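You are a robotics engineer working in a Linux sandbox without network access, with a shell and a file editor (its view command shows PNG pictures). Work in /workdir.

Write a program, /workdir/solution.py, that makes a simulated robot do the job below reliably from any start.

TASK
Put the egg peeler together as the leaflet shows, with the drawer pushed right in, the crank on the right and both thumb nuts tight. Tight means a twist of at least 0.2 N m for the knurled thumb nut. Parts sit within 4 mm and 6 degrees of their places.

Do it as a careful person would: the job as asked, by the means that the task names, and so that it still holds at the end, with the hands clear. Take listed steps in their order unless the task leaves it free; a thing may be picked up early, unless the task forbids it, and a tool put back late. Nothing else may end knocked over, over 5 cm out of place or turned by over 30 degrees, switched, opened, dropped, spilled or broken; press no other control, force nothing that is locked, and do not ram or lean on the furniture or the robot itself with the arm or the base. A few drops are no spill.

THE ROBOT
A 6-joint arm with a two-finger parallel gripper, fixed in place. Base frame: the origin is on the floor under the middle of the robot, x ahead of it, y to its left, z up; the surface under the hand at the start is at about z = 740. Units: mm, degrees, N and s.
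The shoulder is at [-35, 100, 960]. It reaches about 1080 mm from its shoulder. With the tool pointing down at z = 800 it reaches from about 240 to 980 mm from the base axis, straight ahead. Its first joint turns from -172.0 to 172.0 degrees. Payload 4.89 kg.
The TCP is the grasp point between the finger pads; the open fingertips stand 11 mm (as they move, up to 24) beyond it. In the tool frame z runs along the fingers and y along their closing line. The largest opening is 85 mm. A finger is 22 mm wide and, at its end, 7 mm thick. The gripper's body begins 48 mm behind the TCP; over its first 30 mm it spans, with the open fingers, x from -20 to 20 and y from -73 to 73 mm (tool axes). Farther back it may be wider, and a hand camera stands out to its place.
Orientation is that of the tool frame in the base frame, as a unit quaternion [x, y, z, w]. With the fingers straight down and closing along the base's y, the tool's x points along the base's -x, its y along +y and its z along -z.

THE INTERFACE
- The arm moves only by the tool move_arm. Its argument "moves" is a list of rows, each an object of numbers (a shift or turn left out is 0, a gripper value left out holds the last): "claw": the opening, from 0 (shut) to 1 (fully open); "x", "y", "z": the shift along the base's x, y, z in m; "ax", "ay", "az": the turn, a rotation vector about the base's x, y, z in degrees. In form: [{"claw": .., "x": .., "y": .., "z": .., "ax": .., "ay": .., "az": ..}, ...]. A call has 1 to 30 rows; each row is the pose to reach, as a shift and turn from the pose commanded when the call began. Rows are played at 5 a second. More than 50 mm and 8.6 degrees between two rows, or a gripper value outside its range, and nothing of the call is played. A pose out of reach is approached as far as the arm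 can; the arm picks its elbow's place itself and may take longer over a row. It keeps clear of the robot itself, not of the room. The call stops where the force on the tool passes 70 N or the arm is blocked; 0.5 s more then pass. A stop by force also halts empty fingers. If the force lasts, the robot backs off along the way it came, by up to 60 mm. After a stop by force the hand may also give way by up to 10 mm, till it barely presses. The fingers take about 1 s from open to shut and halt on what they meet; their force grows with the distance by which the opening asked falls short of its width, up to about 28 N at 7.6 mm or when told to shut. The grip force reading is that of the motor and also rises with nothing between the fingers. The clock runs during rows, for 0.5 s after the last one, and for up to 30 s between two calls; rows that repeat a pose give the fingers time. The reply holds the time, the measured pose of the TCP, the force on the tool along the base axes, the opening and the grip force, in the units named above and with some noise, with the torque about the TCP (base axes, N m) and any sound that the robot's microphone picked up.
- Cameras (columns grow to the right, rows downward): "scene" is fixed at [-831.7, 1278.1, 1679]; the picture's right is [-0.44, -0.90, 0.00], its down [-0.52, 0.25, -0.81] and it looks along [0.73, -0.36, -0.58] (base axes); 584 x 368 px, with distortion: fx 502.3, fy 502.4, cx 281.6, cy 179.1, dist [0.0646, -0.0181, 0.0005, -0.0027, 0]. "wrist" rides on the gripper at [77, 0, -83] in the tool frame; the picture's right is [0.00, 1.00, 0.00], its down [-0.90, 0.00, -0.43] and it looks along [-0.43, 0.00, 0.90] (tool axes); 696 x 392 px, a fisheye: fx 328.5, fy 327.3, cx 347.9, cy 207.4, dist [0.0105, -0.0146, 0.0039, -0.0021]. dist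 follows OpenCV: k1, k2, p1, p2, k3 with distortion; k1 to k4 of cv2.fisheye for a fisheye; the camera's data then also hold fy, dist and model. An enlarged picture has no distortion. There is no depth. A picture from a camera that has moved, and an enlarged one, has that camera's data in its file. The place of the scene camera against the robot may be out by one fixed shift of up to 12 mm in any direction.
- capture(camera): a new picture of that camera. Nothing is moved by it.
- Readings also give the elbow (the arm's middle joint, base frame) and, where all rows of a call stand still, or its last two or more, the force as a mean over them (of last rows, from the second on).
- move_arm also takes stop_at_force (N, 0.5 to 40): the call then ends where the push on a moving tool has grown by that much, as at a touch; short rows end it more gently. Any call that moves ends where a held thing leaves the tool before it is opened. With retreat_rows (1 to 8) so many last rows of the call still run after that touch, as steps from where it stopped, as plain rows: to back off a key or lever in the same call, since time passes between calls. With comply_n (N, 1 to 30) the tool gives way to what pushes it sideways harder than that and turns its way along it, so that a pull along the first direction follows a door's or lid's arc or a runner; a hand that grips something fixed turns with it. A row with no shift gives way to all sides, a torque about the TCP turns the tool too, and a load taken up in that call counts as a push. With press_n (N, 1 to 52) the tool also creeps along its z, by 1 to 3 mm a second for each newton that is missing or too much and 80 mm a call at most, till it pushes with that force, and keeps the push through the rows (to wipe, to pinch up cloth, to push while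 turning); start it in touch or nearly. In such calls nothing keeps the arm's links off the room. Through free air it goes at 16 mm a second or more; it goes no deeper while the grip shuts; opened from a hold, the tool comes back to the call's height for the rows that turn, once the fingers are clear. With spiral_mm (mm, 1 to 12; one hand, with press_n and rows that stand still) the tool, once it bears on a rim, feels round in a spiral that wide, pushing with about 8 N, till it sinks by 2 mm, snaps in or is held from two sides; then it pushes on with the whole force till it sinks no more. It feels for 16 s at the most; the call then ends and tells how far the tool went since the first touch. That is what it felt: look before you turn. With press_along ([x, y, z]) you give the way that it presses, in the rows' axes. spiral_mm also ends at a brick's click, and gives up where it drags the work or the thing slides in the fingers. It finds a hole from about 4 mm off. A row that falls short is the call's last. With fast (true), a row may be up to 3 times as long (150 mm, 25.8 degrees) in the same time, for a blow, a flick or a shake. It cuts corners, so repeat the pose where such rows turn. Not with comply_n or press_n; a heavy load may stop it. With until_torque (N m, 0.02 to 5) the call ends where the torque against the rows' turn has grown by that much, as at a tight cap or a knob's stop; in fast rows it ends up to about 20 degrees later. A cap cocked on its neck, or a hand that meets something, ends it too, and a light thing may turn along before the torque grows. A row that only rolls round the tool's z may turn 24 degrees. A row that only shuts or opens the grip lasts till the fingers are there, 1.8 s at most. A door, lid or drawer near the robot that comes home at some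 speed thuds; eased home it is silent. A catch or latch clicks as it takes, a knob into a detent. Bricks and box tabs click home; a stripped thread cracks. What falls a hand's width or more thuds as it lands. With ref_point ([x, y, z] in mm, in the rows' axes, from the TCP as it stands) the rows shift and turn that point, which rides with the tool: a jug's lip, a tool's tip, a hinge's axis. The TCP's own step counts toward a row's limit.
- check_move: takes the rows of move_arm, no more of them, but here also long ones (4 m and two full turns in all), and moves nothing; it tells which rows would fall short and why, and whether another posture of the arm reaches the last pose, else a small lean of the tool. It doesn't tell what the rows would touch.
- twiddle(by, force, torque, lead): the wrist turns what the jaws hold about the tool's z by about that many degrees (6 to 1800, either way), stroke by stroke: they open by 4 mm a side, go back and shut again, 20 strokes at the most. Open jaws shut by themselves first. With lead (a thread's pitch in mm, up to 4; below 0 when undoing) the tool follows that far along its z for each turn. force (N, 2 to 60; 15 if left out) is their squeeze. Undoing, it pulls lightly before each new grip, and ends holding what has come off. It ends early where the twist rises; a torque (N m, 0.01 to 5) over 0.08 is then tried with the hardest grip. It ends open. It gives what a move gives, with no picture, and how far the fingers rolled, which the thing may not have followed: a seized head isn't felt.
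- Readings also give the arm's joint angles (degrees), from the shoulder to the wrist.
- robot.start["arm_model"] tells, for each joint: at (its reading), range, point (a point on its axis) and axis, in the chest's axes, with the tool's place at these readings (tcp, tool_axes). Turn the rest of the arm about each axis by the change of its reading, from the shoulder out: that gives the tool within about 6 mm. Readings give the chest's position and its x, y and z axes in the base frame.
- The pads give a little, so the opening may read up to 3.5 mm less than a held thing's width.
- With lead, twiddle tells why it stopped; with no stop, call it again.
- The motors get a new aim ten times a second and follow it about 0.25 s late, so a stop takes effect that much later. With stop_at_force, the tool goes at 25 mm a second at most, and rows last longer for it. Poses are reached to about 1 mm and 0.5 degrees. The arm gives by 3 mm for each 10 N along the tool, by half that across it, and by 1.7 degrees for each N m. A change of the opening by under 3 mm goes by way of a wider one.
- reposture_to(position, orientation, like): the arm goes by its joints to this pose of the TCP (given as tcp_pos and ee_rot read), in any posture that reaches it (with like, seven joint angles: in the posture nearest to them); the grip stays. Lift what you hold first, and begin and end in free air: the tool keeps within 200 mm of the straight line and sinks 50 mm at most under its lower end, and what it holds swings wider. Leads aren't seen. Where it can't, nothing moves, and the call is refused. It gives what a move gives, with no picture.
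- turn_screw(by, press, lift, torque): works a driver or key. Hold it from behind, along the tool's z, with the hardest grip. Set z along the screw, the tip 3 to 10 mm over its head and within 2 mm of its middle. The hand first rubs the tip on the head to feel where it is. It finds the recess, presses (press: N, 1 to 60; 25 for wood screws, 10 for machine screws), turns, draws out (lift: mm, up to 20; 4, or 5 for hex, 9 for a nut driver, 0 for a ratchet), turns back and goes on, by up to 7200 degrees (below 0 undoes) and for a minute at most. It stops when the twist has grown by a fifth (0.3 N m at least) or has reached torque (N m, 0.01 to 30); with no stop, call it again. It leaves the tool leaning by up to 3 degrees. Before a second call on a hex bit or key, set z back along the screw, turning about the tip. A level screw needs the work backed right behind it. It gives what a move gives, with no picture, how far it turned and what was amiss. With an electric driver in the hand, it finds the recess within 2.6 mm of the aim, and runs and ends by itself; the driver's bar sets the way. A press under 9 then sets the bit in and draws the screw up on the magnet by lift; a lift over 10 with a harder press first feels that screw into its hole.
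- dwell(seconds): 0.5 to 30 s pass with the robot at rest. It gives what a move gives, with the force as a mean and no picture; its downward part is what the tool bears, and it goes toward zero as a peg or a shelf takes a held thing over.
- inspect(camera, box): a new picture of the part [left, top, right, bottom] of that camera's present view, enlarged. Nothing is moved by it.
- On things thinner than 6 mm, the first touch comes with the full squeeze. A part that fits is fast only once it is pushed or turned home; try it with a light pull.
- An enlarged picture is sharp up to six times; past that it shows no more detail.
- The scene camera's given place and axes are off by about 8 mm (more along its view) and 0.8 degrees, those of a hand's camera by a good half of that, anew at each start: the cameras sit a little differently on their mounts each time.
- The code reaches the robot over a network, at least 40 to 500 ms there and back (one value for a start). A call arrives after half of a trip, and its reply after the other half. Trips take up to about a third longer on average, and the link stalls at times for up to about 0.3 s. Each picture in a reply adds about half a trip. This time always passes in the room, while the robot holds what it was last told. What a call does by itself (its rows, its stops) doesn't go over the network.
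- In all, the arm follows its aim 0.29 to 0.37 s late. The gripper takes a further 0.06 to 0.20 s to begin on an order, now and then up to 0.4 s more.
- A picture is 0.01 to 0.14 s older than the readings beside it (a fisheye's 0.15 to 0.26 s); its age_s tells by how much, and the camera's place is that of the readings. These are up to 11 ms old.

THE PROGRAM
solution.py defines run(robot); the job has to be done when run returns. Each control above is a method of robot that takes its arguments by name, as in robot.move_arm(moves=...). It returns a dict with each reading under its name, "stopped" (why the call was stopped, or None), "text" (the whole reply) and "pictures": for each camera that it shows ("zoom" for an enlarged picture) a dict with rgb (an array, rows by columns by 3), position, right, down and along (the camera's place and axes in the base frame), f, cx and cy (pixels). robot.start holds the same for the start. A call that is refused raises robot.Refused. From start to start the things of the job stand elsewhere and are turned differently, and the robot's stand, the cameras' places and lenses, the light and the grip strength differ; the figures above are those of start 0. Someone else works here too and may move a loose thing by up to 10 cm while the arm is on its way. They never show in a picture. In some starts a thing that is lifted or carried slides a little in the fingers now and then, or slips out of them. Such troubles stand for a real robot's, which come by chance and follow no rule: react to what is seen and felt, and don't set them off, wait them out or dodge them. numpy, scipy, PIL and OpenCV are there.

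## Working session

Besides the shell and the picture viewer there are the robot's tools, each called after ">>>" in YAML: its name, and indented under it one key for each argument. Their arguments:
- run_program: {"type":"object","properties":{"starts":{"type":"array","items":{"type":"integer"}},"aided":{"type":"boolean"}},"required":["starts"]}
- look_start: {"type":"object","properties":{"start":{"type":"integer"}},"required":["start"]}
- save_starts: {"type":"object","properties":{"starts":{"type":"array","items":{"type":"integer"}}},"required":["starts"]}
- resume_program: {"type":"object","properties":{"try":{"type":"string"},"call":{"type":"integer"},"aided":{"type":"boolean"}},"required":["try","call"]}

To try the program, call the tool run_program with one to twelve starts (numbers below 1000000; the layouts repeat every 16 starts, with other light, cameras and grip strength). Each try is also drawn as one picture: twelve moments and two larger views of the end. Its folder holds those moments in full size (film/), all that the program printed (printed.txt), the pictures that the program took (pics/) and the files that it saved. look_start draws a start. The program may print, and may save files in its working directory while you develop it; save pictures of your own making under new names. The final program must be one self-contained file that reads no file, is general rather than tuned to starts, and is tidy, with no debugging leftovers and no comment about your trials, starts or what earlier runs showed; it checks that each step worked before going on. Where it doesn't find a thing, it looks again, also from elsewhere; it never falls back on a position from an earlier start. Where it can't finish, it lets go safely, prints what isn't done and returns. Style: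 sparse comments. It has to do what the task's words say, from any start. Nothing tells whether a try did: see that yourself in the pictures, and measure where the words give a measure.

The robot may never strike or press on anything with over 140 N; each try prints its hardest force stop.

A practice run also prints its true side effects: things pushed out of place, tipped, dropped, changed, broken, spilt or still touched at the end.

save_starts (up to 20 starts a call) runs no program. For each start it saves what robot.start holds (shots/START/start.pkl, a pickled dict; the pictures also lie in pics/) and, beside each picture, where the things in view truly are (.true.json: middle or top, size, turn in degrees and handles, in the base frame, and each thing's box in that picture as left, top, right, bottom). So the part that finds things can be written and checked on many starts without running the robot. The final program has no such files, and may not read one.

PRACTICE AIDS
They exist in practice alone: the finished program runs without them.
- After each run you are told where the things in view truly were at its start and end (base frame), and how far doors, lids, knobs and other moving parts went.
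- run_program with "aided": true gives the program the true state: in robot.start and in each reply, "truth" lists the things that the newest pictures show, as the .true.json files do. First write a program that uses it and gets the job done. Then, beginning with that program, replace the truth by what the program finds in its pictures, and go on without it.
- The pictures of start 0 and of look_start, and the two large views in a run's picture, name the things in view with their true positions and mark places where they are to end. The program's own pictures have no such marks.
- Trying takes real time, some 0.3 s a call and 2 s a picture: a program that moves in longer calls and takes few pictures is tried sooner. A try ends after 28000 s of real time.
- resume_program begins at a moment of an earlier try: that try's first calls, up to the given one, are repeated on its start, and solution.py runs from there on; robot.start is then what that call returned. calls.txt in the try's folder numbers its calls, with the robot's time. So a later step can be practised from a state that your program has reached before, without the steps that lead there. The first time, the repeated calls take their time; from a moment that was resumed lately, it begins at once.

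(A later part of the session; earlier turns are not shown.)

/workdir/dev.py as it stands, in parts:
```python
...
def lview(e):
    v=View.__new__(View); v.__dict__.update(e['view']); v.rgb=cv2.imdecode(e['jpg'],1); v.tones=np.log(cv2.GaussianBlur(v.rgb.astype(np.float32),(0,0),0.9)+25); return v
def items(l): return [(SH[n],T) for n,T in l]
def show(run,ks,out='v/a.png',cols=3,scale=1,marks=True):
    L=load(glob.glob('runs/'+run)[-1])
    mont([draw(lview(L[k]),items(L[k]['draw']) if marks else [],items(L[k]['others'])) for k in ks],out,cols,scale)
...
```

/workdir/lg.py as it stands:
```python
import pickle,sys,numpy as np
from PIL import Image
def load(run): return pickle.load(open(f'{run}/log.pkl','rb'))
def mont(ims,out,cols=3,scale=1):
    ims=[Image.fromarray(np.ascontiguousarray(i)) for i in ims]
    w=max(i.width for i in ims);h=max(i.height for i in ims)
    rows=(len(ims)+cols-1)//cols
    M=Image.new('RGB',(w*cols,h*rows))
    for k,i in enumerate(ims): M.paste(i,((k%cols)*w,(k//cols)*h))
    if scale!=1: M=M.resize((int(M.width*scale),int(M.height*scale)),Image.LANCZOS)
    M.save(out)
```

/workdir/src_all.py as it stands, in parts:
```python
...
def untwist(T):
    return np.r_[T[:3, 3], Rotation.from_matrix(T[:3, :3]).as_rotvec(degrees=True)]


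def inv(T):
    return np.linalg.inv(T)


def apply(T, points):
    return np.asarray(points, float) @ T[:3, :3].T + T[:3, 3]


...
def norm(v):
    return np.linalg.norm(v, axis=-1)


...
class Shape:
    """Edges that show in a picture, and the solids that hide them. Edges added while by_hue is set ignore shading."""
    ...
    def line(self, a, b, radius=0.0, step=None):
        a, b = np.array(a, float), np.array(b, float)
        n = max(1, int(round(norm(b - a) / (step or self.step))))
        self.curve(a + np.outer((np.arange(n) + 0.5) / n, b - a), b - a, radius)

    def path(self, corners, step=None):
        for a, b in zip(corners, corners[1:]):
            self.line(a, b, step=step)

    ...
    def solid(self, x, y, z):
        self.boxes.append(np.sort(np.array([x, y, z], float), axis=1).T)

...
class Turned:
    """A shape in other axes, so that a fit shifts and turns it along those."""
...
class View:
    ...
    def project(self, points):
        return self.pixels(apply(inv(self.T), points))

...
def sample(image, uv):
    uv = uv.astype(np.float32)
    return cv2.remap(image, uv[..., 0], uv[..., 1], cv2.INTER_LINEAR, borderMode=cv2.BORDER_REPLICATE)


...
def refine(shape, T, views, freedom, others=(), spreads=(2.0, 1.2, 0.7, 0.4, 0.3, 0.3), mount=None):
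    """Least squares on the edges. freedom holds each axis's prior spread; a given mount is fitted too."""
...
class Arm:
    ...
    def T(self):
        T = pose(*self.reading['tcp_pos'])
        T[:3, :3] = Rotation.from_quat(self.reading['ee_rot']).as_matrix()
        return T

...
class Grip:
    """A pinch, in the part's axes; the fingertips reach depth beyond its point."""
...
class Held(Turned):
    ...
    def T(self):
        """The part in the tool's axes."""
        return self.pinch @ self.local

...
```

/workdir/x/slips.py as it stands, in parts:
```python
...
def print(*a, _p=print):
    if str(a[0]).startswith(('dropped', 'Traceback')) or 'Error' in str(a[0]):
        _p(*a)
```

```bash
cd /workdir; grep -h "confirm" runs/0[123]*/log.txt | sed -E 's/.*confirm ([a-z ]+) <([0-9.]+) n([0-9]+)>.* ([0-9.]+) #.*/\1;\2;\4/' | python -c "
import sys,collections
d=collections.defaultdict(list)
for l in sys.stdin:
    try: n,s,v=l.strip().split(';'); d[n].append((float(s),float(v)))
    except: pass
for n,v in d.items():
    v.sort(); print(n,len(v),v[:9],'median',v[len(v)//2][0],'maxdev',sorted(x[1] for x in v)[-5:])
"; awk '/STEP left nut/{p=1} /STEP right nut/{p=0} p' runs/030_start118/log.txt | grep -v also | cut -c1-190
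```

```text
shell drawer 59 [(0.46, 1.36), (0.54, 1.61), (0.55, 0.57), (0.55, 1.47), (0.56, 2.11), (0.56, 2.16), (0.57, 0.46), (0.57, 1.23), (0.58, 0.34)] median 0.61 maxdev [2.42, 2.91, 3.45, 3.79, 4.12]
rubber roller 110 [(0.4, 3.56), (0.42, 4.98), (0.52, 6.16), (0.71, 1.25), (0.74, 1.37), (0.75, 1.02), (0.77, 1.41), (0.78, 1.16), (0.78, 1.92)] median 0.94 maxdev [3.58, 4.01, 4.5, 4.98, 6.16]
feed spiral 49 [(0.42, 0.87), (0.43, 0.82), (0.43, 2.14), (0.44, 1.27), (0.45, 0.64), (0.45, 0.68), (0.45, 1.04), (0.45, 1.67), (0.45, 2.4)] median 0.49 maxdev [2.27, 2.4, 2.89, 3.7, 3.82]
bearing bar 109 [(0.88, 0.61), (0.88, 0.66), (0.89, 0.72), (0.89, 1.14), (0.89, 1.3), (0.9, 0.55), (0.91, 0.7), (0.91, 1.24), (0.92, 0.47)] median 0.96 maxdev [1.81, 1.84, 1.94, 2.39, 2.58]
thumb nut 90 [(0.93, 0.58), (0.95, 0.22), (0.95, 0.47), (0.95, 0.56), (0.95, 1.0), (0.95, 1.05), (0.96, 0.19), (0.96, 0.36), (0.96, 0.39)] median 0.97 maxdev [1.14, 1.25, 1.35, 1.44, 1.59]
splash guard 43 [(0.46, 1.7), (0.78, 1.76), (0.81, 1.56), (0.81, 1.63), (0.83, 1.18), (0.85, 1.01), (0.86, 0.62), (0.86, 0.7), (0.87, 1.54)] median 0.91 maxdev [1.71, 1.76, 1.78, 1.94, 2.23]
spray pipe 39 [(0.37, 4.53), (0.43, 1.88), (0.47, 2.25), (0.8, 0.56), (0.8, 0.72), (0.8, 1.09), (0.81, 1.09), (0.82, 0.89), (0.82, 1.24)] median 0.85 maxdev [1.86, 1.88, 2.25, 2.36, 4.53]
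water funnel 37 [(0.91, 0.77), (0.91, 1.17), (0.92, 0.41), (0.92, 0.5), (0.92, 0.7), (0.92, 0.81), (0.92, 0.92), (0.92, 0.93), (0.92, 1.3)] median 0.93 maxdev [1.3, 1.43, 1.57, 2.01, 6.2]
 168  405.5 STEP left nut
 168  405.5 take thumb nut 0.30 0 [45.  0.  0.] [61.06 -0.01  0.01]
 170  409.1 spot thumb nut <0.96 n105> [-0.24  0.94  0.    0.   -0.   -0.  ] #30
 172  414.5 descend None [-0.27  0.06 -0.32  0.26 -0.02 -0.03] [-0.1  0.4 -0.6]
 173  416.4 grip 24.90 24.60 20.70 [ 0.03 -0.09  0.08]
 174  419.1 lifted 24.90 [ 0.12  0.1  -0.21] [-0.01 -0.05  0.02]
 176  422.9 held thumb nut <0.97 n73> [ 0.24  0.    0.03  0.    0.06 -0.  ] #31
 176  422.9 frame <0.79 n589> [-0.2   0.06 -0.   -0.    0.    0.06] #32
 179  428.4 sunk False [ 0.03 -0.25 12.76] [-0.17  0.03 -0.14] [ 0.34 -0.58 -0.22] [-0.01 -0.   -0.02]
 180  431.4 sunk False [ 0.2  -0.1   6.16] [-0.07 -0.02 -0.14] [ 0.61 -0.5  -0.24] [ 0.   -0.06  0.04]
 181  433.8 sunk True [0.03 0.05 0.96] [-0.17  0.03 -0.14] [ 0.7 -0.4  0. ] [-0.02 -0.08  0.01]
 186  507.2 twiddle [-0.11  0.28  2.39] 0.69 0]] | fingers rolled: 1050.0 | strokes: 7
 188  577.4 twiddle [-0.38  0.43  5.69] 0.36 0]] | fingers rolled: 1050.0 | strokes: 7
 190  653.2 twiddle [0.44 0.66 5.09] 0.16 0]] | fingers rolled: 1050.0 | strokes: 7
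 192  725.3 twiddle [-1.14  2.56  6.09] 0.73 0]] | fingers rolled: 871.0 | strokes: 7
 194  796.9 twiddle [ 0.4  -0.23  6.49] 0.69 0]] | fingers rolled: 871.0 | strokes: 7
 196  865.1 twiddle [-0.26  0.02  5.09] 0.69 0]] | fingers rolled: 578.0 | strokes: 7
 199  870.8 TROUBLE the thumb nut is not tight: None 
 226  921.0 follow <0.71 n1803> [ 0.22 -0.1  -0.   -0.    0.    0.04]
 226  921.0 loose [('water funnel', [439.6, 516.6, 744.3, -0.0]), ('spray pipe', [449.3, 409.3, 745.3, 49.3]), ('splash guard', [519.4, 349.0, 745.3, 49.2]), ('thumb nut', [386.0, 433.7, 739
 226  921.0 seek wide thumb nut <0.52 n396> 0.11 [203.06 958.33 780.96] 47.38
 226  921.0 seek wide thumb nut <0.54 n53> 0.01 [354.97 916.97 748.61] 15.61
 226  921.0 seek wide thumb nut <0.52 n400> 0.11 [200.95 962.37 780.15] 55.44
 226  921.0 seek wide thumb nut <0.51 n482> 0.12 [198.48 960.55 784.16] 65.24
 226  921.0 seek wide thumb nut <0.61 n386> 0.15 [198.43 960.31 783.73] 62.14
 235  976.5 seek close thumb nut <0.61 n439> 0.22 [202.01 960.21 784.38] [-0.48 -0.75  0.45] #33
 235  976.5 STEP left nut
 235  976.5 take thumb nut 0.36 0 [105.   0.   0.] [61.1  -0.01  0.01]
 237 1007.1 spot thumb nut <0.97 n105> [-0.33  0.24  0.    0.    0.    0.  ] #37
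 239 1012.3 descend None [ 0.21 -0.05  0.48 -0.07 -0.09  0.05] [ 0.1 -0.2 -0.3]
 240 1014.1 grip 24.90 24.60 20.00 [ 0.11  0.12 -0.01]
 241 1016.9 lifted 24.90 [ 0.1   0.05 -0.07] [0.   0.   0.03]
 243 1021.2 held thumb nut <0.96 n73> [ 0.25  0.01  0.01  0.   -0.13 -0.  ] #38
 243 1021.2 frame <0.81 n618> [ 0.11  0.18 -0.   -0.    0.    0.05] #39
 246 1026.3 sunk False [ 0.05  0.35 12.37] [-0.01 -0.05  0.08] [-0.12  0.91 -0.04] [-0.06  0.03 -0.03]
 247 1028.5 sunk True [0.15 0.15 9.67] [-0.01 -0.05  0.08] [0.4 0.6 1.2] [-0.01  0.02 -0.07]
 248 1031.2 circled 1.30 False [ 0.68 -0.2   9.67]
 249 1032.7 sunk True [ 0.65 -0.15  9.67] [-0.01 -0.05  0.08] [-0.21 -1.72  6.09] [-0.06 -0.   -0.04]
 250 1036.2 circled 2.00 False [ 1.3  -0.22  9.57]
 251 1037.5 sunk True [ 1.25 -0.25  9.57] [-0.01 -0.05  0.08] [-0.1  0.3  0.8] [-0.04  0.    0.02]
 252 1041.1 circled 2.70 True [ 2.05 -2.75  9.57]
 253 1042.4 sunk True [ 1.95 -2.85  9.57] [-0.01 -0.05  0.08] [-0.1  0.7  0.4] [-0.05  0.02 -0.02]
 254 1045.3 circled 1.60 False [ 1.63 -1.27  9.27]
 255 1047.0 sunk True [ 1.55 -1.25  9.27] [-0.01 -0.05  0.08] [ 0.18 -0.59  6.37] [-0.07 -0.03 -0.04]
 256 1050.7 circled 2.30 False [ 2.5  -1.22  9.57]
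 257 1052.6 sunk False [ 2.45 -1.19  9.57] [-0.13 -0.24 -0.02] [2.15 0.51 5.13] [ 0.02 -0.03  0.  ]
 258 1054.8 circled 3.00 True [1.71 1.72 9.47]
 259 1056.2 sunk True [1.55 2.25 9.47] [-0.01 -0.05  0.08] [-0.9  1.3  1.1] [-0.01  0.    0.01]
 262 1059.7 held thumb nut <0.99 n73> [-0.06  0.   -0.06  0.   -0.39 -0.  ] #40
 262 1059.7 frame <0.78 n600> [-0.42 -0.15 -0.   -0.    0.    0.01] #41
 265 1064.9 sunk False [ 1.07 -0.19 12.94] [-0.09 -0.12  0.08] [ 0.8  -0.85 -0.03] [-0.02 -0.01 -0.  ]
 266 1067.1 sunk True [ 1.07 -0.09  9.44] [-0.09 -0.12  0.08] [ 0.9 -0.6  0.4] [-0.03 -0.01 -0.04]
 267 1069.9 circled 1.30 False [ 1.85 -0.4   9.44]
 268 1071.3 sunk True [ 1.77 -0.39  9.44] [-0.09 -0.12  0.08] [ 2.  -0.8  0.6] [-0.06 -0.06 -0.01]
 269 1074.8 circled 2.00 False [ 2.07 -0.19  9.34]
 270 1076.2 sunk True [ 2.07 -0.19  9.34] [-0.09 -0.12  0.08] [ 1.8 -0.6  1.9] [-0.05 -0.02 -0.04]
 271 1079.6 circled 2.70 True [ 1.12 -2.86  9.14]
 272 1081.1 sunk True [ 1.07 -3.09  9.14] [-0.09 -0.12  0.08] [ 0.7 -1.2  1.5] [-0.04 -0.06 -0.01]
 273 1082.4 circled 1.60 True [ 1.77 -1.29  9.34]
 274 1083.6 sunk True [ 1.87 -0.19  9.14] [-0.09 -0.12  0.08] [ 0.9 -0.5  0.9] [-0.02  0.   -0.05]
 275 1087.2 circled 2.30 True [ 1.17 -0.79  8.94]
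 276 1088.5 sunk True [ 1.27 -0.89  8.94] [-0.09 -0.12  0.08] [ 0.  -0.8  1.8] [-0.03 -0.05 -0.01]
 277 1089.8 circled 3.00 True [2.37 0.61 9.04]
 278 1091.1 sunk True [2.77 0.61 9.04] [-0.09 -0.12  0.08] [0.4 0.4 1.3] [-0.   -0.04 -0.04]
 281 1094.7 held thumb nut <0.97 n69> [-0.28 -0.   -0.12 -0.   -0.54  0.  ] #42
 281 1094.7 frame <0.77 n594> [-0.48 -0.06 -0.   -0.    0.    0.02] #43
 284 1099.9 sunk False [ 0.47 -0.17 13.06] [ 0.14 -0.26  0.08] [0.08 0.3  0.07] [-0.04  0.    0.01]
 285 1102.2 sunk True [-0.13 -0.47  9.06] [ 0.14 -0.26  0.08] [-0.3  0.3  0.5] [-0.   -0.02  0.02]
 286 1104.9 circled 1.30 False [ 0.17 -0.77  8.96]
 287 1106.4 sunk True [ 0.17 -0.77  8.96] [ 0.14 -0.26  0.08] [0.65 0.48 7.96] [-0.02 -0.04  0.03]
 288 1109.8 circled 2.00 False [ 1.47 -0.77  8.96]
 289 1111.3 sunk True [ 1.47 -0.77  8.96] [ 0.14 -0.26  0.08] [ 1.29 -2.16  6.25] [-0.06 -0.02  0.04]
 290 1115.4 circled 2.70 False [ 2.84 -1.09  8.96]
 291 1116.9 sunk True [ 2.67 -1.07  8.96] [ 0.14 -0.26  0.08] [ 2.48 -1.04  7.05] [-0.03 -0.02  0.01]
 292 1119.8 circled 1.60 False [ 3.24 -1.79  8.86]
 293 1121.3 sunk True [ 3.17 -1.77  8.86] [ 0.14 -0.26  0.08] [ 0.68 -1.62  6.54] [-0.04 -0.03  0.04]
 294 1125.0 circled 2.30 False [ 4.04 -1.79  8.86]
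 295 1126.4 sunk True [ 4.07 -1.77  8.86] [ 0.14 -0.26  0.08] [0.6 0.5 0.8] [-0.03 -0.03  0.05]
 296 1130.6 circled 3.00 True [ 6.19 -4.6   8.66]
 297 1132.0 sunk True [ 6.67 -4.97  8.66] [ 0.14 -0.26  0.08] [0.2 0.5 0.6] [-0.02 -0.04 -0.01]
 298 1133.7 TROUBLE the thumb nut does not go in 
 300 1137.4 held thumb nut <0.96 n69> [-0.71 -0.   -0.15 -0.   -0.19  0.  ] #44
 304 1149.1 sunk False [ 0.95 -0.29 14.32] [ 0.15 -0.03  0.27] [-0.15 -0.34  0.51] [ 0.02  0.01 -0.02]
 305 1152.0 sunk False [-0.65  0.01  7.42] [ 0.15 -0.03  0.27] [-0.05 -0.03  0.72] [0.01 0.02 0.02]
 306 1154.8 sunk False [0.15 0.41 0.22] [ 0.15 -0.03  0.27] [-0.09  0.11  0.83] [-0.    0.01  0.02]
 335 1208.7 follow <0.70 n1728> [-0.04 -0.06 -0.   -0.    0.    0.01]
 335 1208.7 loose [('water funnel', [439.7, 516.6, 744.3, -0.0]), ('spray pipe', [448.7, 409.2, 745.3, 49.4]), ('splash guard', [518.8, 349.2, 745.3, 49.3]), ('thumb nut', [385.4, 433.2, 739
 335 1208.7 seek wide thumb nut <0.51 n505> 0.13 [200.48 961.47 780.56] 54.35
 335 1208.7 seek wide thumb nut <0.83 n337> 0.22 [275.26 838.4  887.9 ] 2.56
 344 1261.2 seek close thumb nut <0.93 n421> 0.41 [275.27 839.4  887.68] [-0.03 -0.01  1.  ] #45
 344 1261.2 STEP left nut
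 348 1370.8 STOPPED the twist at the wrist rose to the torque asked for
 348 1370.8 twiddle [-0.4   0.96  1.25] 0.41 0]] | fingers rolled: 491.0 | strokes: 9 | stopped: the twist at the wrist rose to the torque asked for
 354 1380.7 confirm thumb nut <0.97 n210> [-0.12 -0.05  0.52  0.24  0.06  0.  ] 0.54 #49
 354 1380.7   second #50
```

```bash
cd /workdir; sed -n 1,84p src/b_shapes.py; sed -n '/^def hand_shape/,/^FRAME/p' src/b_shapes.py; sed -n '/^def levelled/,$p' src/b_shapes.py
```

```text
# ---------------------------------------------------------------- shapes

class Shape:
    """Edges that show in a picture, and the solids that hide them. Edges added while by_hue is set ignore shading."""

    def __init__(self, name, step=4.0):
        self.name, self.step, self.by_hue, self.hues = name, step, False, np.zeros(0, bool)
        self.points, self.tangents, self.radii = np.zeros((0, 3)), np.zeros((0, 3)), np.zeros(0)
        self.boxes, self.rods = [], []

    def curve(self, points, tangents, radius=0.0):
        self.points = np.vstack([self.points, points])
        self.tangents = np.vstack([self.tangents, unit(np.broadcast_to(tangents, np.shape(points)))])
        self.radii = np.r_[self.radii, np.full(len(points), radius)]
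        self.hues = np.r_[self.hues, np.full(len(points), self.by_hue)]

    def line(self, a, b, radius=0.0, step=None):
        a, b = np.array(a, float), np.array(b, float)
        n = max(1, int(round(norm(b - a) / (step or self.step))))
        self.curve(a + np.outer((np.arange(n) + 0.5) / n, b - a), b - a, radius)

    def path(self, corners, step=None):
        for a, b in zip(corners, corners[1:]):
            self.line(a, b, step=step)

    def ring(self, centre, radius, axes=(X, Y), span=(0, 360), tube=0.0, step=1.5):
        n = max(2, int(radius * np.radians(span[1] - span[0]) / step))
        t = np.radians(span[0] + (np.arange(n) + 0.5) / n * (span[1] - span[0]))[:, None]
        u, v = axes
        self.curve(centre + radius * (np.cos(t) * u + np.sin(t) * v), np.cos(t) * v - np.sin(t) * u, tube)

    def solid(self, x, y, z):
        self.boxes.append(np.sort(np.array([x, y, z], float), axis=1).T)

    def block(self, x, y, z, step=None):
        self.solid(x, y, z)
        for a, b in itertools.combinations(itertools.product(x, y, z), 2):
            if np.count_nonzero(np.subtract(a, b)) == 1:
                self.line(a, b, step=step)

    def rod(self, a, b, radius, step=None):
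        self.rods.append((np.array(a, float), np.array(b, float), radius))
        self.line(a, b, radius, step)

    def hides(self, points, eye, skin=0.35):
        ray = eye - points
        ray[np.abs(ray) < 1e-9] = 1e-9
        hidden = np.zeros(len(points), bool)
        for low, high in self.boxes:
            t0, t1 = (low + skin - points) / ray, (high - skin - points) / ray
            hidden |= np.minimum(t0, t1).max(1).clip(0) < np.maximum(t0, t1).min(1).clip(None, 1)
        for a, b, radius in self.rods:
            axis, length = unit(b - a), norm(b - a)
            h, dh = (points - a) @ axis, ray @ axis + 1e-9
            p, d = points - a - np.outer(h, axis), ray - np.outer(dh, axis)
            dd, pd = (d * d).sum(1) + 1e-9, (p * d).sum(1)
            root = np.sqrt((pd ** 2 - dd * ((p * p).sum(1) - (radius - skin) ** 2)).clip(0))
            t0, t1 = (skin - h) / dh, (length - skin - h) / dh
            first = np.maximum((-pd - root) / dd, np.minimum(t0, t1)).clip(0)
            hidden |= first < np.minimum((-pd + root) / dd, np.maximum(t0, t1)).clip(None, 1)
        return hidden

    def outline(self, eye):
        """The edge points seen from eye, with their tangents; a tube gives its two flanks."""
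        tube = self.radii > 0
        centres, along, radius = self.points[tube], self.tangents[tube], self.radii[tube, None]
        toward = eye - centres
        toward -= along * (toward * along).sum(1, keepdims=True)
        sine = (radius / (norm(toward)[:, None] + 1e-9)).clip(0, 1)
        near = centres + radius * sine * unit(toward)
        side = radius * np.sqrt(1 - sine ** 2) * np.cross(along, unit(toward))
        points = np.vstack([self.points[~tube], near + side, near - side])
        tangents = np.vstack([self.tangents[~tube], along, along])
        seen = ~self.hides(points, eye) & (np.abs((tangents * unit(eye - points)).sum(1)) < 0.96)
        return points[seen], tangents[seen], np.r_[self.hues[~tube], self.hues[tube], self.hues[tube]][seen]


class Turned:
    """A shape in other axes, so that a fit shifts and turns it along those."""

    def __init__(self, shape, local):
        self.shape, self.local, self.points = shape, local, apply(local, shape.points)

def hand_shape(gap):
    s, tip = Shape('hand'), tip_length(gap)
    for side in (-1, 1):
        y = side * gap / 2
        s.solid((-12, 12), (y - side, y + side * 8), (tip - 40, tip + 1))
        s.solid((-9, 9), (y, y + side * 15), (tip - 50, tip - 5))
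        s.solid((-16, 16), (y - side * 2, y + side * 30), (tip - 60, tip - 36))
        s.solid((-21, 21), (side * min(gap / 2, 14), side * 75), (-90, tip - 55))
        s.solid((-21, 21), (0, side * 75), (-90, -46))
    return s


FRAME, DRAWER, ROLLER, SPIRAL = frame_shape(), drawer_shape(), roller_shape(), spiral_shape()
def levelled(shape, T):
    """The shape at T in level axes through its middle, with the pose of these axes."""
    axes = pose(*apply(T, middle(shape)), heading(T))
    return Turned(shape, inv(axes) @ T), axes


def deviation(shape, T, P):
    """How far the shape at T is from P, with 1.5 degrees as 1 mm; turns about its own axis do not count."""
    axes = {ROLLER: [0], SPIRAL: [0], NUT: [2], FUNNEL: [2]}.get(shape, [0, 1, 2])
    turn = np.degrees(norm((T - P)[:3, axes].T).max())
    return max(norm(apply(T, middle(shape)) - apply(P, middle(shape))), turn / 1.5)
```

```bash
cd /workdir; for d in runs/030_* runs/026_*; do echo $d $(grep -m1 "grip 2[34]\.[0-9]* 24.60" $d/log.txt | awk '{print $6}') $(grep twiddle $d/log.txt | sed -E 's/.*\[ *([-0-9. ]+)\].*rolled: ([0-9]+).*strokes: ([0-9]+)(.*)/\2\/\3\4/; s/ \| stopped.*/ OK;/'); done; grep -H "confirm spray pipe <0.[34]" runs/*/log.txt | cut -c1-150;  python -c "
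from dev import *
show('030_start119',[43,44,45,46],cols=2,marks=False)"
```

```text
runs/030_start117 23.00 1050/7 1050/7 1050/7 1/2 OK; 1070/7 1070/7 517/10 OK;
runs/030_start118 20.70 1050/7 1050/7 1050/7 871/7 871/7 578/7 491/9 OK; 1050/7 1050/7 625/10 779/7 209/4 OK;
runs/030_start119 37.70 1040/7 1040/7 123/3 OK; 1060/7 1060/7 161/4 OK;
runs/030_start120 21.00 1030/7 1030/7 112/4 OK; 1040/7 1040/7 124/3 OK;
runs/030_start122 38.70 1020/7 1020/7 127/4 OK; 1040/7 1040/7 97/3 OK;
runs/030_start123 23.80 1040/7 1040/7 205/5 OK; 1050/7 1050/7 382/7 OK;
runs/030_start124 22.20 1020/7 1020/7 184/5 OK; 1040/7 1040/7 116/3 OK;
runs/030_start129 29.80 1040/7 1040/7 102/3 OK; 1050/7 1050/7 79/3 OK;
runs/026_start110 39.60 1030/7 1030/7 136/4 OK; 1040/7 1040/7 97/3 OK;
runs/026_start111 28.90 1060/7 1060/7 82/3 OK; 1060/7 1060/7 60/2 OK;
runs/026_start112 43.20 1010/7 1010/7 161/4 OK; 1030/7 1030/7 79/3 OK;
runs/026_start113
runs/026_start114 24.00 1010/7 1010/7 180/4 OK; 1020/7 1020/7 449/8 OK;
runs/026_start115 34.50 1040/7 1040/7 115/3 OK; 1060/7 1060/7 80/3 OK;
runs/026_start116 43.60 1060/7 1060/7 43/2 OK; 1080/7 1080/7 8/2 OK;
runs/026_start121 27.90 1040/7 1040/7 115/3 OK; 1060/7 1060/7 581/9 OK;
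runs/015_start66/log.txt: 399 1190.8 confirm spray pipe <0.37 n540> [-0.53  0.6  -2.33  0.08 -0.85 -0.58] 4.53 #56
runs/017_start80/log.txt: 313  972.1 confirm spray pipe <0.47 n527> [ 0.05  0.43 -1.67  0.18 -0.16 -0.33] 2.25 #50
runs/017_start87/log.txt: 340 1029.8 confirm spray pipe <0.43 n540> [-0.35  0.61 -0.63 -0.01  0.61 -0.18] 1.88 #54
```

View /workdir/v/a.png

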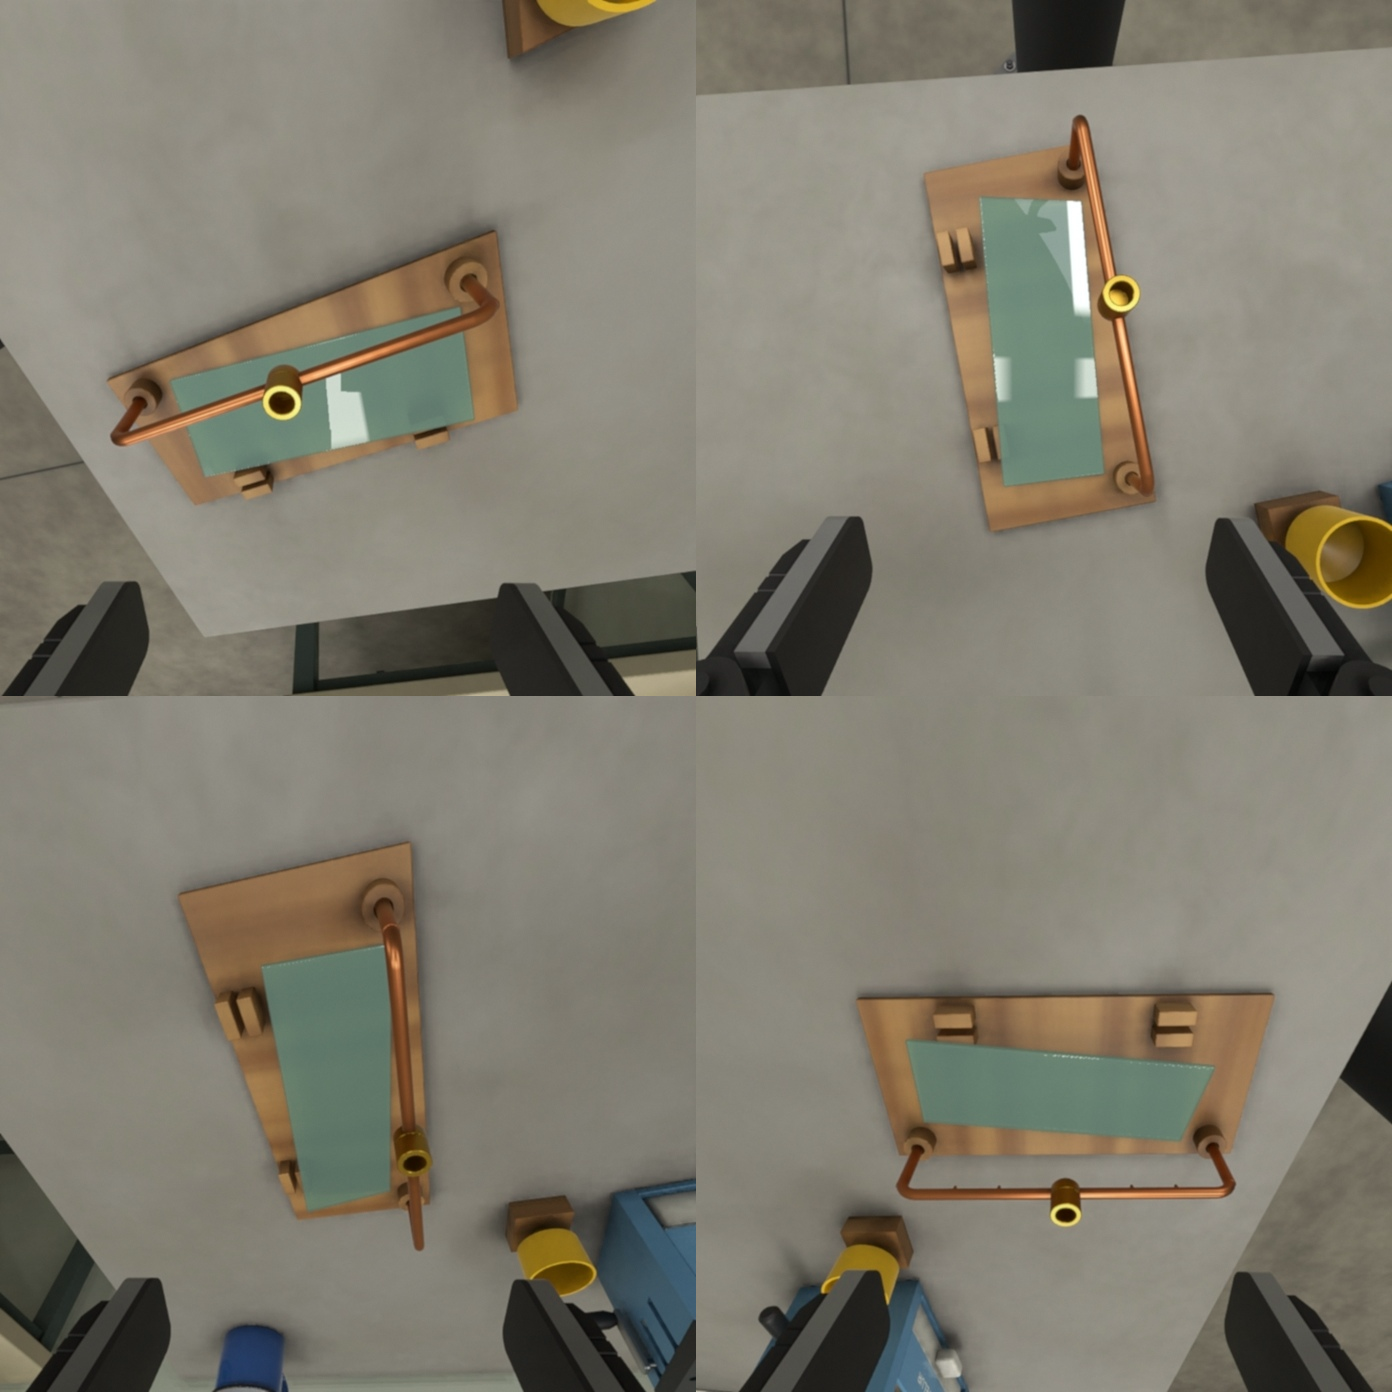

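```bash
cd /workdir; cat > t25.py <<'E'
from dev import *
import os,copy
def rim_shape(depth=1.0):
    s = Shape('rim', step=1.0)
    for y in (-1.8, 1.8):
        s.line((-98, y, 75-depth), (98, y, 75-depth))
    for x in (-100, 100):
        s.line((x, -1, 74.5), (x, 1, 74.5), step=0.1)
    return s
RIM=rim_shape()
ims=[]
for run in sorted(glob.glob('runs/030_*')+glob.glob('runs/026_*')):
    if not os.path.exists(run+'/log.pkl'): continue
    L=load(run)
    for k,e in enumerate(L):
        if e['name']=='held' and e['draw'][0][0]=='splash guard':
            v=lview(e); T=e['draw'][0][1]; H=v.hand
            grip=Grip((-12,0,61),0,3.6,14)
            P=T@grip.pinch
            sh=Turned(RIM,inv(grip.pinch))
            out=[]
            for mode in (0,1):
                v.hand=None
                others=[]
                blk=Shape('b'); blk.solid((-16,16),(-20,20),(-15,30)); others=[(blk,H)]
                if mode==0: v.hand=H; others=[]
                f=refine(sh,P,[v],(4,0.3,12,0.1,8,0.5),others,(1,0.6,0.3,0.2,0.12,0.08,0.06,0.06))
                out+= [f'{f.support:.2f} n{f.count}',untwist(inv(P)@f.T)[[0,1,2,4,5]],f.sigma[[0,2,4]]]
            print(run[-3:],k,*out)
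E
python t25.py
```

```text
110 53 0.94 n168 [ 0.5   0.16  3.21 -0.37  0.07] [0.55 3.54 3.5 ] 0.68 n340 [ 0.26  0.09  1.27 -2.15  0.13] [0.23 1.1  0.67]
111 42 0.97 n171 [-1.3   0.08 -6.03  3.23  0.12] [0.14 0.83 0.47] 0.97 n346 [-1.46  0.17 -6.86  3.73  0.08] [0.09 0.64 0.36]
112 41 0.95 n183 [-0.99  0.03 -6.11  3.19 -0.08] [0.08 0.67 0.37] 0.96 n344 [-1.04  0.03 -6.52  3.41 -0.08] [0.08 0.64 0.35]
114 50 0.95 n184 [ 0.1  -0.12 -0.31 -0.12  0.12] [0.2  0.83 0.48] 0.95 n334 [ 0.06 -0.11 -0.47 -0.04  0.11] [0.2  0.82 0.48]
115 49 0.95 n170 [-0.77  0.13 -5.12 -0.23 -0.08] [0.46 3.28 3.57] 0.87 n292 [-0.99  0.14 -7.13 -2.11 -0.08] [0.27 1.19 1.33]
116 58 0.95 n166 [-0.55 -0.35 -3.27  0.88  0.23] [0.48 3.18 3.32] 0.70 n344 [-0.47 -0.1  -2.78  1.78 -0.06] [0.14 0.94 0.54]
121 50 0.95 n168 [-0.37  0.04 -2.83 -1.07  0.07] [0.46 3.24 3.39] 0.87 n304 [-0.45  0.01 -3.22 -0.81  0.08] [0.24 1.24 1.25]
117 41 0.98 n166 [-0.82 -0.11 -5.79  0.43  0.14] [0.42 2.66 2.81] 0.87 n280 [-1.   -0.02 -7.03 -0.93  0.04] [0.18 1.13 1.25]
118 57 0.99 n162 [-0.67  0.08 -6.42  1.88 -0.15] [0.43 2.44 2.37] 0.97 n272 [-0.83  0.05 -7.17  1.1  -0.12] [0.15 0.92 0.92]
120 44 0.93 n186 [ 3.53  0.1  13.71 -7.82  0.09] [0.69 1.39 0.98] 0.76 n312 [ 3.56  0.06 13.81 -7.86  0.14] [0.7  1.41 1.  ]
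122 47 0.85 n201 [-0.07  0.02 -0.52 -0.78  0.1 ] [0.66 3.94 3.57] 0.73 n340 [ 0.02  0.03 -0.05 -0.25  0.09] [0.09 1.16 0.64]
123 43 0.92 n178 [ 0.9   0.2   7.53  2.11 -0.  ] [0.51 3.09 2.84] 0.86 n328 [ 0.68 -0.08  3.42 -0.09  0.17] [0.21 0.9  0.53]
123 45 0.89 n160 [ 1.29 -0.01  3.82  6.94  0.05] [0.6  3.06 2.73] 0.77 n326 [ 0.45 -0.21  1.02  4.23  0.24] [0.06 0.74 0.4 ]
123 47 0.87 n162 [ 1.47 -0.03  3.94  6.9   0.08] [0.62 3.06 2.91] 0.60 n328 [ 0.51 -0.22  0.6   3.75  0.24] [0.08 0.78 0.43]
124 43 0.95 n176 [ 0.11  0.23  0.57 -0.54  0.06] [0.15 1.18 0.7 ] 0.75 n340 [ 0.03  0.19 -0.15 -0.13  0.07] [0.13 1.17 0.66]
129 42 0.97 n166 [-0.3   0.02 -1.03  1.33  0.01] [0.47 3.47 3.47] 0.79 n342 [-0.49  0.05 -2.11  0.73  0.  ] [0.24 0.85 0.51]
```

```bash
cd /workdir; cat > t26.py <<'E'
from dev import *
import os,copy
def profile(v):
    eye=apply(inv(v.hand),v.eye)
    out=[]
    a=np.radians(np.arange(6,-66,-0.25)); b=np.linspace(-0.06,0.06,241)
    A,B=np.meshgrid(a,b)
    d=np.stack([np.sin(A),B-eye[1]*np.cos(A)/79,np.cos(A)],-1)
    im=sample(v.rgb.astype(np.float32),v.project(apply(v.hand,eye+100*d)))
    im=ndimage.gaussian_filter(im,(2,2,0))
    g=norm(np.gradient(im,axis=0))
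    return a,b,g,eye,im
rows=[]
for run in sorted(glob.glob('runs/030_*')+glob.glob('runs/026_*')):
    if not os.path.exists(run+'/log.pkl'): continue
    L=load(run)
    for k,e in enumerate(L):
        if e['name']=='held' and e['draw'][0][0]=='splash guard':
            v=lview(e); a,b,g,eye,im=profile(v)
            G=inv(v.hand)@e['draw'][0][1]; z0=apply(G,(0,0,75))[2]
            res=[]
            for i in range(8,len(a),16):
                col=g[:,i-8:i+8].mean(1)
                w0=3.6*np.cos(a[i])/(z0-eye[2])
                pk=[j for j in range(1,240) if col[j]>=col[j-1] and col[j]>col[j+1]]
                fine=lambda j:b[j]+0.0005*0.5*(col[j-1]-col[j+1])/(col[j-1]-2*col[j]+col[j+1])
                c=[(min(col[p],col[q]),fine(q)-fine(p)) for p in pk for q in pk if 0.7*w0<b[q]-b[p]<1.2*w0 and abs(b[q]+b[p])/2<0.012]
                w=max(c)[1] if c else np.nan
                res.append(eye[2]+3.6*np.cos(a[i])/w-z0)
            print(run[-3:],k,f'{eye[2]:.1f} {z0:.1f} f{v.focal[0]:.0f}',' '.join(f'{r:5.1f}' for r in res))
print(' '*26,' '.join(f'{77+79*np.tan(a[i]):5.0f}' for i in range(8,len(a),16)))
E
python t26.py
```

```text
110 53 -88.9 -4.1 f344 -13.7 -12.9 -11.9 -13.0 -11.6 -10.0 -10.4 -11.5  -9.7  -8.5   1.7  18.3  20.5  11.2  10.1  12.6   6.1   1.4
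111 42 -75.1 -2.7 f344  -6.4  -6.8   1.5 -11.2 -10.3  -9.1  -9.6  -9.2  -9.8  -6.5  -7.7  -5.2   7.5   3.2  -2.9  -5.5  -6.2  -7.4
112 41 -75.5 -2.0 f344  -2.1  -1.5  -9.8  -9.1  -8.2  -7.1  11.0   2.0 -10.0  -8.0  -7.0  -8.7  19.5  12.8   5.4  -7.2  -6.1  -9.2
114 50 -75.9 -3.7 f344  -7.7 -11.3 -10.4 -10.9 -11.0  -1.2  -1.2 -10.8 -12.0 -11.3  -8.0 -10.8  11.6   3.6  -1.3  -5.7  -5.6  -8.6
115 49 -79.5 -3.0 f344 -11.8  -9.7  24.5  -1.3   0.2   0.6  -0.6  -2.1  -7.3  -6.8  -5.1  -7.9  12.9   9.0   0.9  -8.0  -8.7  -9.4
116 58 -82.0 -4.5 f344 -10.0 -11.2   4.6   4.3  -3.9  -3.2  -3.7  -2.5  -3.9  -6.4  -8.3  16.6  16.9  11.1   3.9 -10.7 -10.7   9.9
121 50 -75.0 -3.4 f344  -0.3  12.4  -8.1 -10.8 -11.7  -7.1 -10.4  -9.7   1.2  -5.2  -5.7  -7.2  10.8   9.7   2.8  -2.9  -3.5  -4.7
117 41 -73.6 -4.4 f344  -4.6   1.0  12.5 -10.4   3.4   5.9  -5.1  -4.3  -4.7  -6.2   6.6  -4.8   3.6   5.5   2.3  -5.6  -6.9   8.6
118 57 -72.0 -4.7 f344   4.9  -7.5  -7.7  -7.9  -7.9  -7.3  -6.0  -5.6  -6.7  -6.3  -6.9  -7.2  -7.7   7.4   3.2  -3.2  -6.4  -6.3
120 44 -77.4 -3.8 f344  11.9  23.5  22.4  -5.4  -6.8  -6.0  -5.6  -6.3  -5.6  -7.2  21.6  23.7  15.0  28.6  -8.4   8.3   8.5   8.6
122 47 -86.5 -4.0 f344  -3.2   1.7   1.2   2.5   1.7  -9.5  21.0  10.2   2.1  -6.7  -9.3   7.8  10.3   6.0  -3.1  -9.5  15.1 -11.6
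123 43 -75.7 -4.5 f344  -8.7  -8.4  -8.3  -4.0  -3.3  -3.8  -3.1  -2.2  -7.0  -7.5  -2.8  14.5  15.2  16.2   2.3  -0.3   0.6  -0.1
123 45 -75.7 -4.5 f344  -8.0  -7.8  -7.6  -4.4 -11.6  -4.0 -10.1  -9.0  -7.3  16.9  -6.6   2.5  14.2  16.4   3.3   4.9  10.1  11.0
123 47 -75.7 -4.5 f344 -11.1  -9.6  -1.0   0.4  -8.1  -8.6  -6.0 -11.2  -1.5 -11.7  -4.4  14.3  20.3  16.2   3.1  14.8  21.1   0.9
124 43 -86.5 -4.0 f344  -5.2   2.6   2.6   4.4   3.3   4.5   2.9   2.1   3.4  -6.1  -8.8   6.6   4.0   0.0  -8.9  -7.4  -8.9   8.2
129 42 -79.4 -3.3 f344   1.8   0.5   1.1   4.4  11.5   6.4   6.8   4.1   3.6  -6.0   1.3  10.7   7.9   3.5  -5.6  -8.1  -7.7  -9.4
                              83    77    71    66    60    54    48    42    35    28    20    11     1   -11   -24   -40   -60   -85
```

```bash
cd /workdir; cat mks.sh; cat x/slips.py; cat t7.py | head -40; cat t22.py; grep -n "merit" src/d_find.py
```

```text
cd /workdir; (cat src/[a-z]_*.py x/devlog.py; echo "DROPCFG = $1"; echo "ATTEMPTS = ${2:-4}"; cat x/slips.py) > solution.py; python -m py_compile solution.py


# ---- development harness: lets parts go in mid-carry
_DROP = DROPCFG
class _Slipper(_Spy):
    job, rng, done, armed = None, None, set(), None

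    def move_arm(s, **k):
        job = s.job
        held = job and job.hand.held
        plain = _Spy.__getattr__(s, 'move_arm')
        if not held:
            s.armed = None
            return plain(**k)
        if s.armed is None:
            s.armed = -1
            if s.step not in s.done and s.rng.random() < _DROP.get(held.shape.name, 0) and held.shape is s.shape:
                s.armed = int(s.rng.integers(7, 9 + 12))
                s.done.add(s.step)
        rows = k['moves']
        if s.armed < 0:
            return plain(**k)
        if s.armed >= len(rows) and 'stop_at_force' in k:
            s.armed = max(0, s.armed - len(rows))
            return plain(**k)
        n = min(s.armed, len(rows) - 1)
        s.armed = -1
        rows = [dict(r) for r in (rows + [rows[-1]] * 3)[:n + 2]]
        rows += [dict(rows[-1]) for _ in range(2)]
        for r in rows[n:]:
            r['claw'] = min(1.0, (held.grip.width + 7) / 85)
        plain(moves=rows[:30])
        r = dict(plain(moves=[dict(claw=0.0)] * 4))
        note('DROPPED', held.shape.name, n, np.array(r['tcp_pos']))
        r['stopped'] = 'the held thing left the tool'
        return r


def run(robot):
    spy = _Slipper(robot)
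    try:
        job = Job(spy)
        spy.job, spy.rng = job, np.random.default_rng(int(robot.start['pictures']['scene']['rgb'].sum()))
        failed = []
        for step in job.steps():
            spy.step, spy.shape = step[:2]
            pickle.dump(_log, open('log.pkl', 'wb'))
            if step[1].name not in _DROP:
                continue
            if step[0] == 'funnel' and 'spray pipe' in failed or step[0] == 'spray pipe' and any('bar' in f for f in failed) or 'nut' in step[0] and step[0].replace('nut', 'bar') in failed:
                continue
            if not job.persist(*step):
                failed.append(step[0])
                note('FAILED', step[0])
                job.withdraw()
                job.bench.missing.remove(step[1])
                job.bench.astray = []
        job.withdraw()
        print('dropped', sorted(spy.done), 'failed', failed)
    except Exception:
        note('CRASH', traceback.format_exc())
        print(traceback.format_exc()[-300:])
    pickle.dump(_log, open('log.pkl', 'wb'))


def print(*a, _p=print):
    if str(a[0]).startswith(('dropped', 'Traceback')) or 'Error' in str(a[0]):
        _p(*a)
from dev import *
class R: pass
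def bench_of(s):
    d=pickle.load(open(f'v/sv{s}.pkl','rb')); r=R(); r.start=pickle.load(open(f'shots/{s%16}/start.pkl','rb'))
    arm=Arm(r); b=Bench(arm); b.F=d['F']; b.loose=[Part(SH[n],T) for n,T in d['parts']]; b.grid=Grid([d['mid']],620,3)
    log,_=load(f"runs/010_start{s}"); b.views=[xview(l,d['mount']) for l in log if l[0]=='survey']
    b.map_table(Survey(b.views,b.table,d['mid'])); b.truth=d['truth']; return b
def picture(b):
    G=b.grid; im=np.zeros((*G.size,3),np.uint8); im[b.open]=150; im[b.wood]=(200,120,40); im[b.unknown]=(90,0,90)
    b.P=lambda p:cv2.convexHull(np.rint((p[:,:2]-G.low)/3).astype(np.int32)[:,::-1].copy())
    for sh,T in b.loose: cv2.polylines(im,[b.P(footprint(sh,T))],True,(0,255,0))
    cv2.polylines(im,[b.P(footprint(FRAME,b.F))],True,(0,200,255))
    for t in b.truth:
        if 'leaf' in t['name']: cv2.polylines(im,[b.P(apply(pose(*t['centre'],t['yaw']),rectangle((-210,210),(-96,96))))],True,(255,0,0))
    return im
SS=[32,33,34,35,36,37,40,42,43,45,46,47]
from t7 import *
import time
rng=np.random.default_rng(int(sys.argv[1]) if len(sys.argv)>1 else 0)
for s in SS[::2]:
    b=bench_of(s); job=Job.__new__(Job); job.bench=b; job.arm=b.arm
    pipe=b.of(PIPE)[0]; b.loose=[p for p in b.loose if p.shape is FUNNEL]
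    home=pose(BAR_PLAY,0,WALL_TOP)
    b.F=b.F
    for k in range(3):
        c=pipe.centre+np.r_[rng.uniform(-100,100,2),0]; c[2]=b.table
        part=Part(PIPE,pose(*c,rng.uniform(0,360))@tipped(PIPE,0,rng.choice([90,90,180])),True); b.loose.append(part); t0=time.time()
        tg=[(b.F@home@f,0) for f in FLIPS]
        t=Transfer(b,part,tg,50); out=f'{s} tilt {tilt(part.T):.0f} direct {t.cost:.1f}'
        t=job.way_aside(part); out+=f' aside {t.cost:.1f}'
        if t.cost<99:
            out+=f' w{t.grip.width} {lean(t.source@t.grip.T):.0f}>{lean(t.target@t.grip.T):.0f}'
            part.T=t.target; out+=f' then {Transfer(b,part,tg,50).cost:.1f}'
        b.loose.remove(part); print(out,f'{time.time()-t0:.0f}s',flush=True)
176:        """Fits of that sort of part, the likeliest first, each with its merit."""
187:            fit.merit = fit.support * (0.4 + 0.6 * self.share(apply(fit.T, kind.spots)[None], kind.colour).mean())
189:        return sorted(found, key=lambda fit: -fit.merit)
197:                if left and fit.merit > kind.least and allowed[grid.index(fit.T[:3, 3])]:
228:        def merit(R, centres):
239:            best = merit(R, centres)
243:                score = merit(turned, shifted)
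266:            fit.merit = (fit.support - 0.3) * (0.2 + 0.8 * colour) * fit.count / len(shape.points) / len(self.views)
268:                fit.merit = -1.0
270:        return max(fits, key=lambda fit: fit.merit)
```

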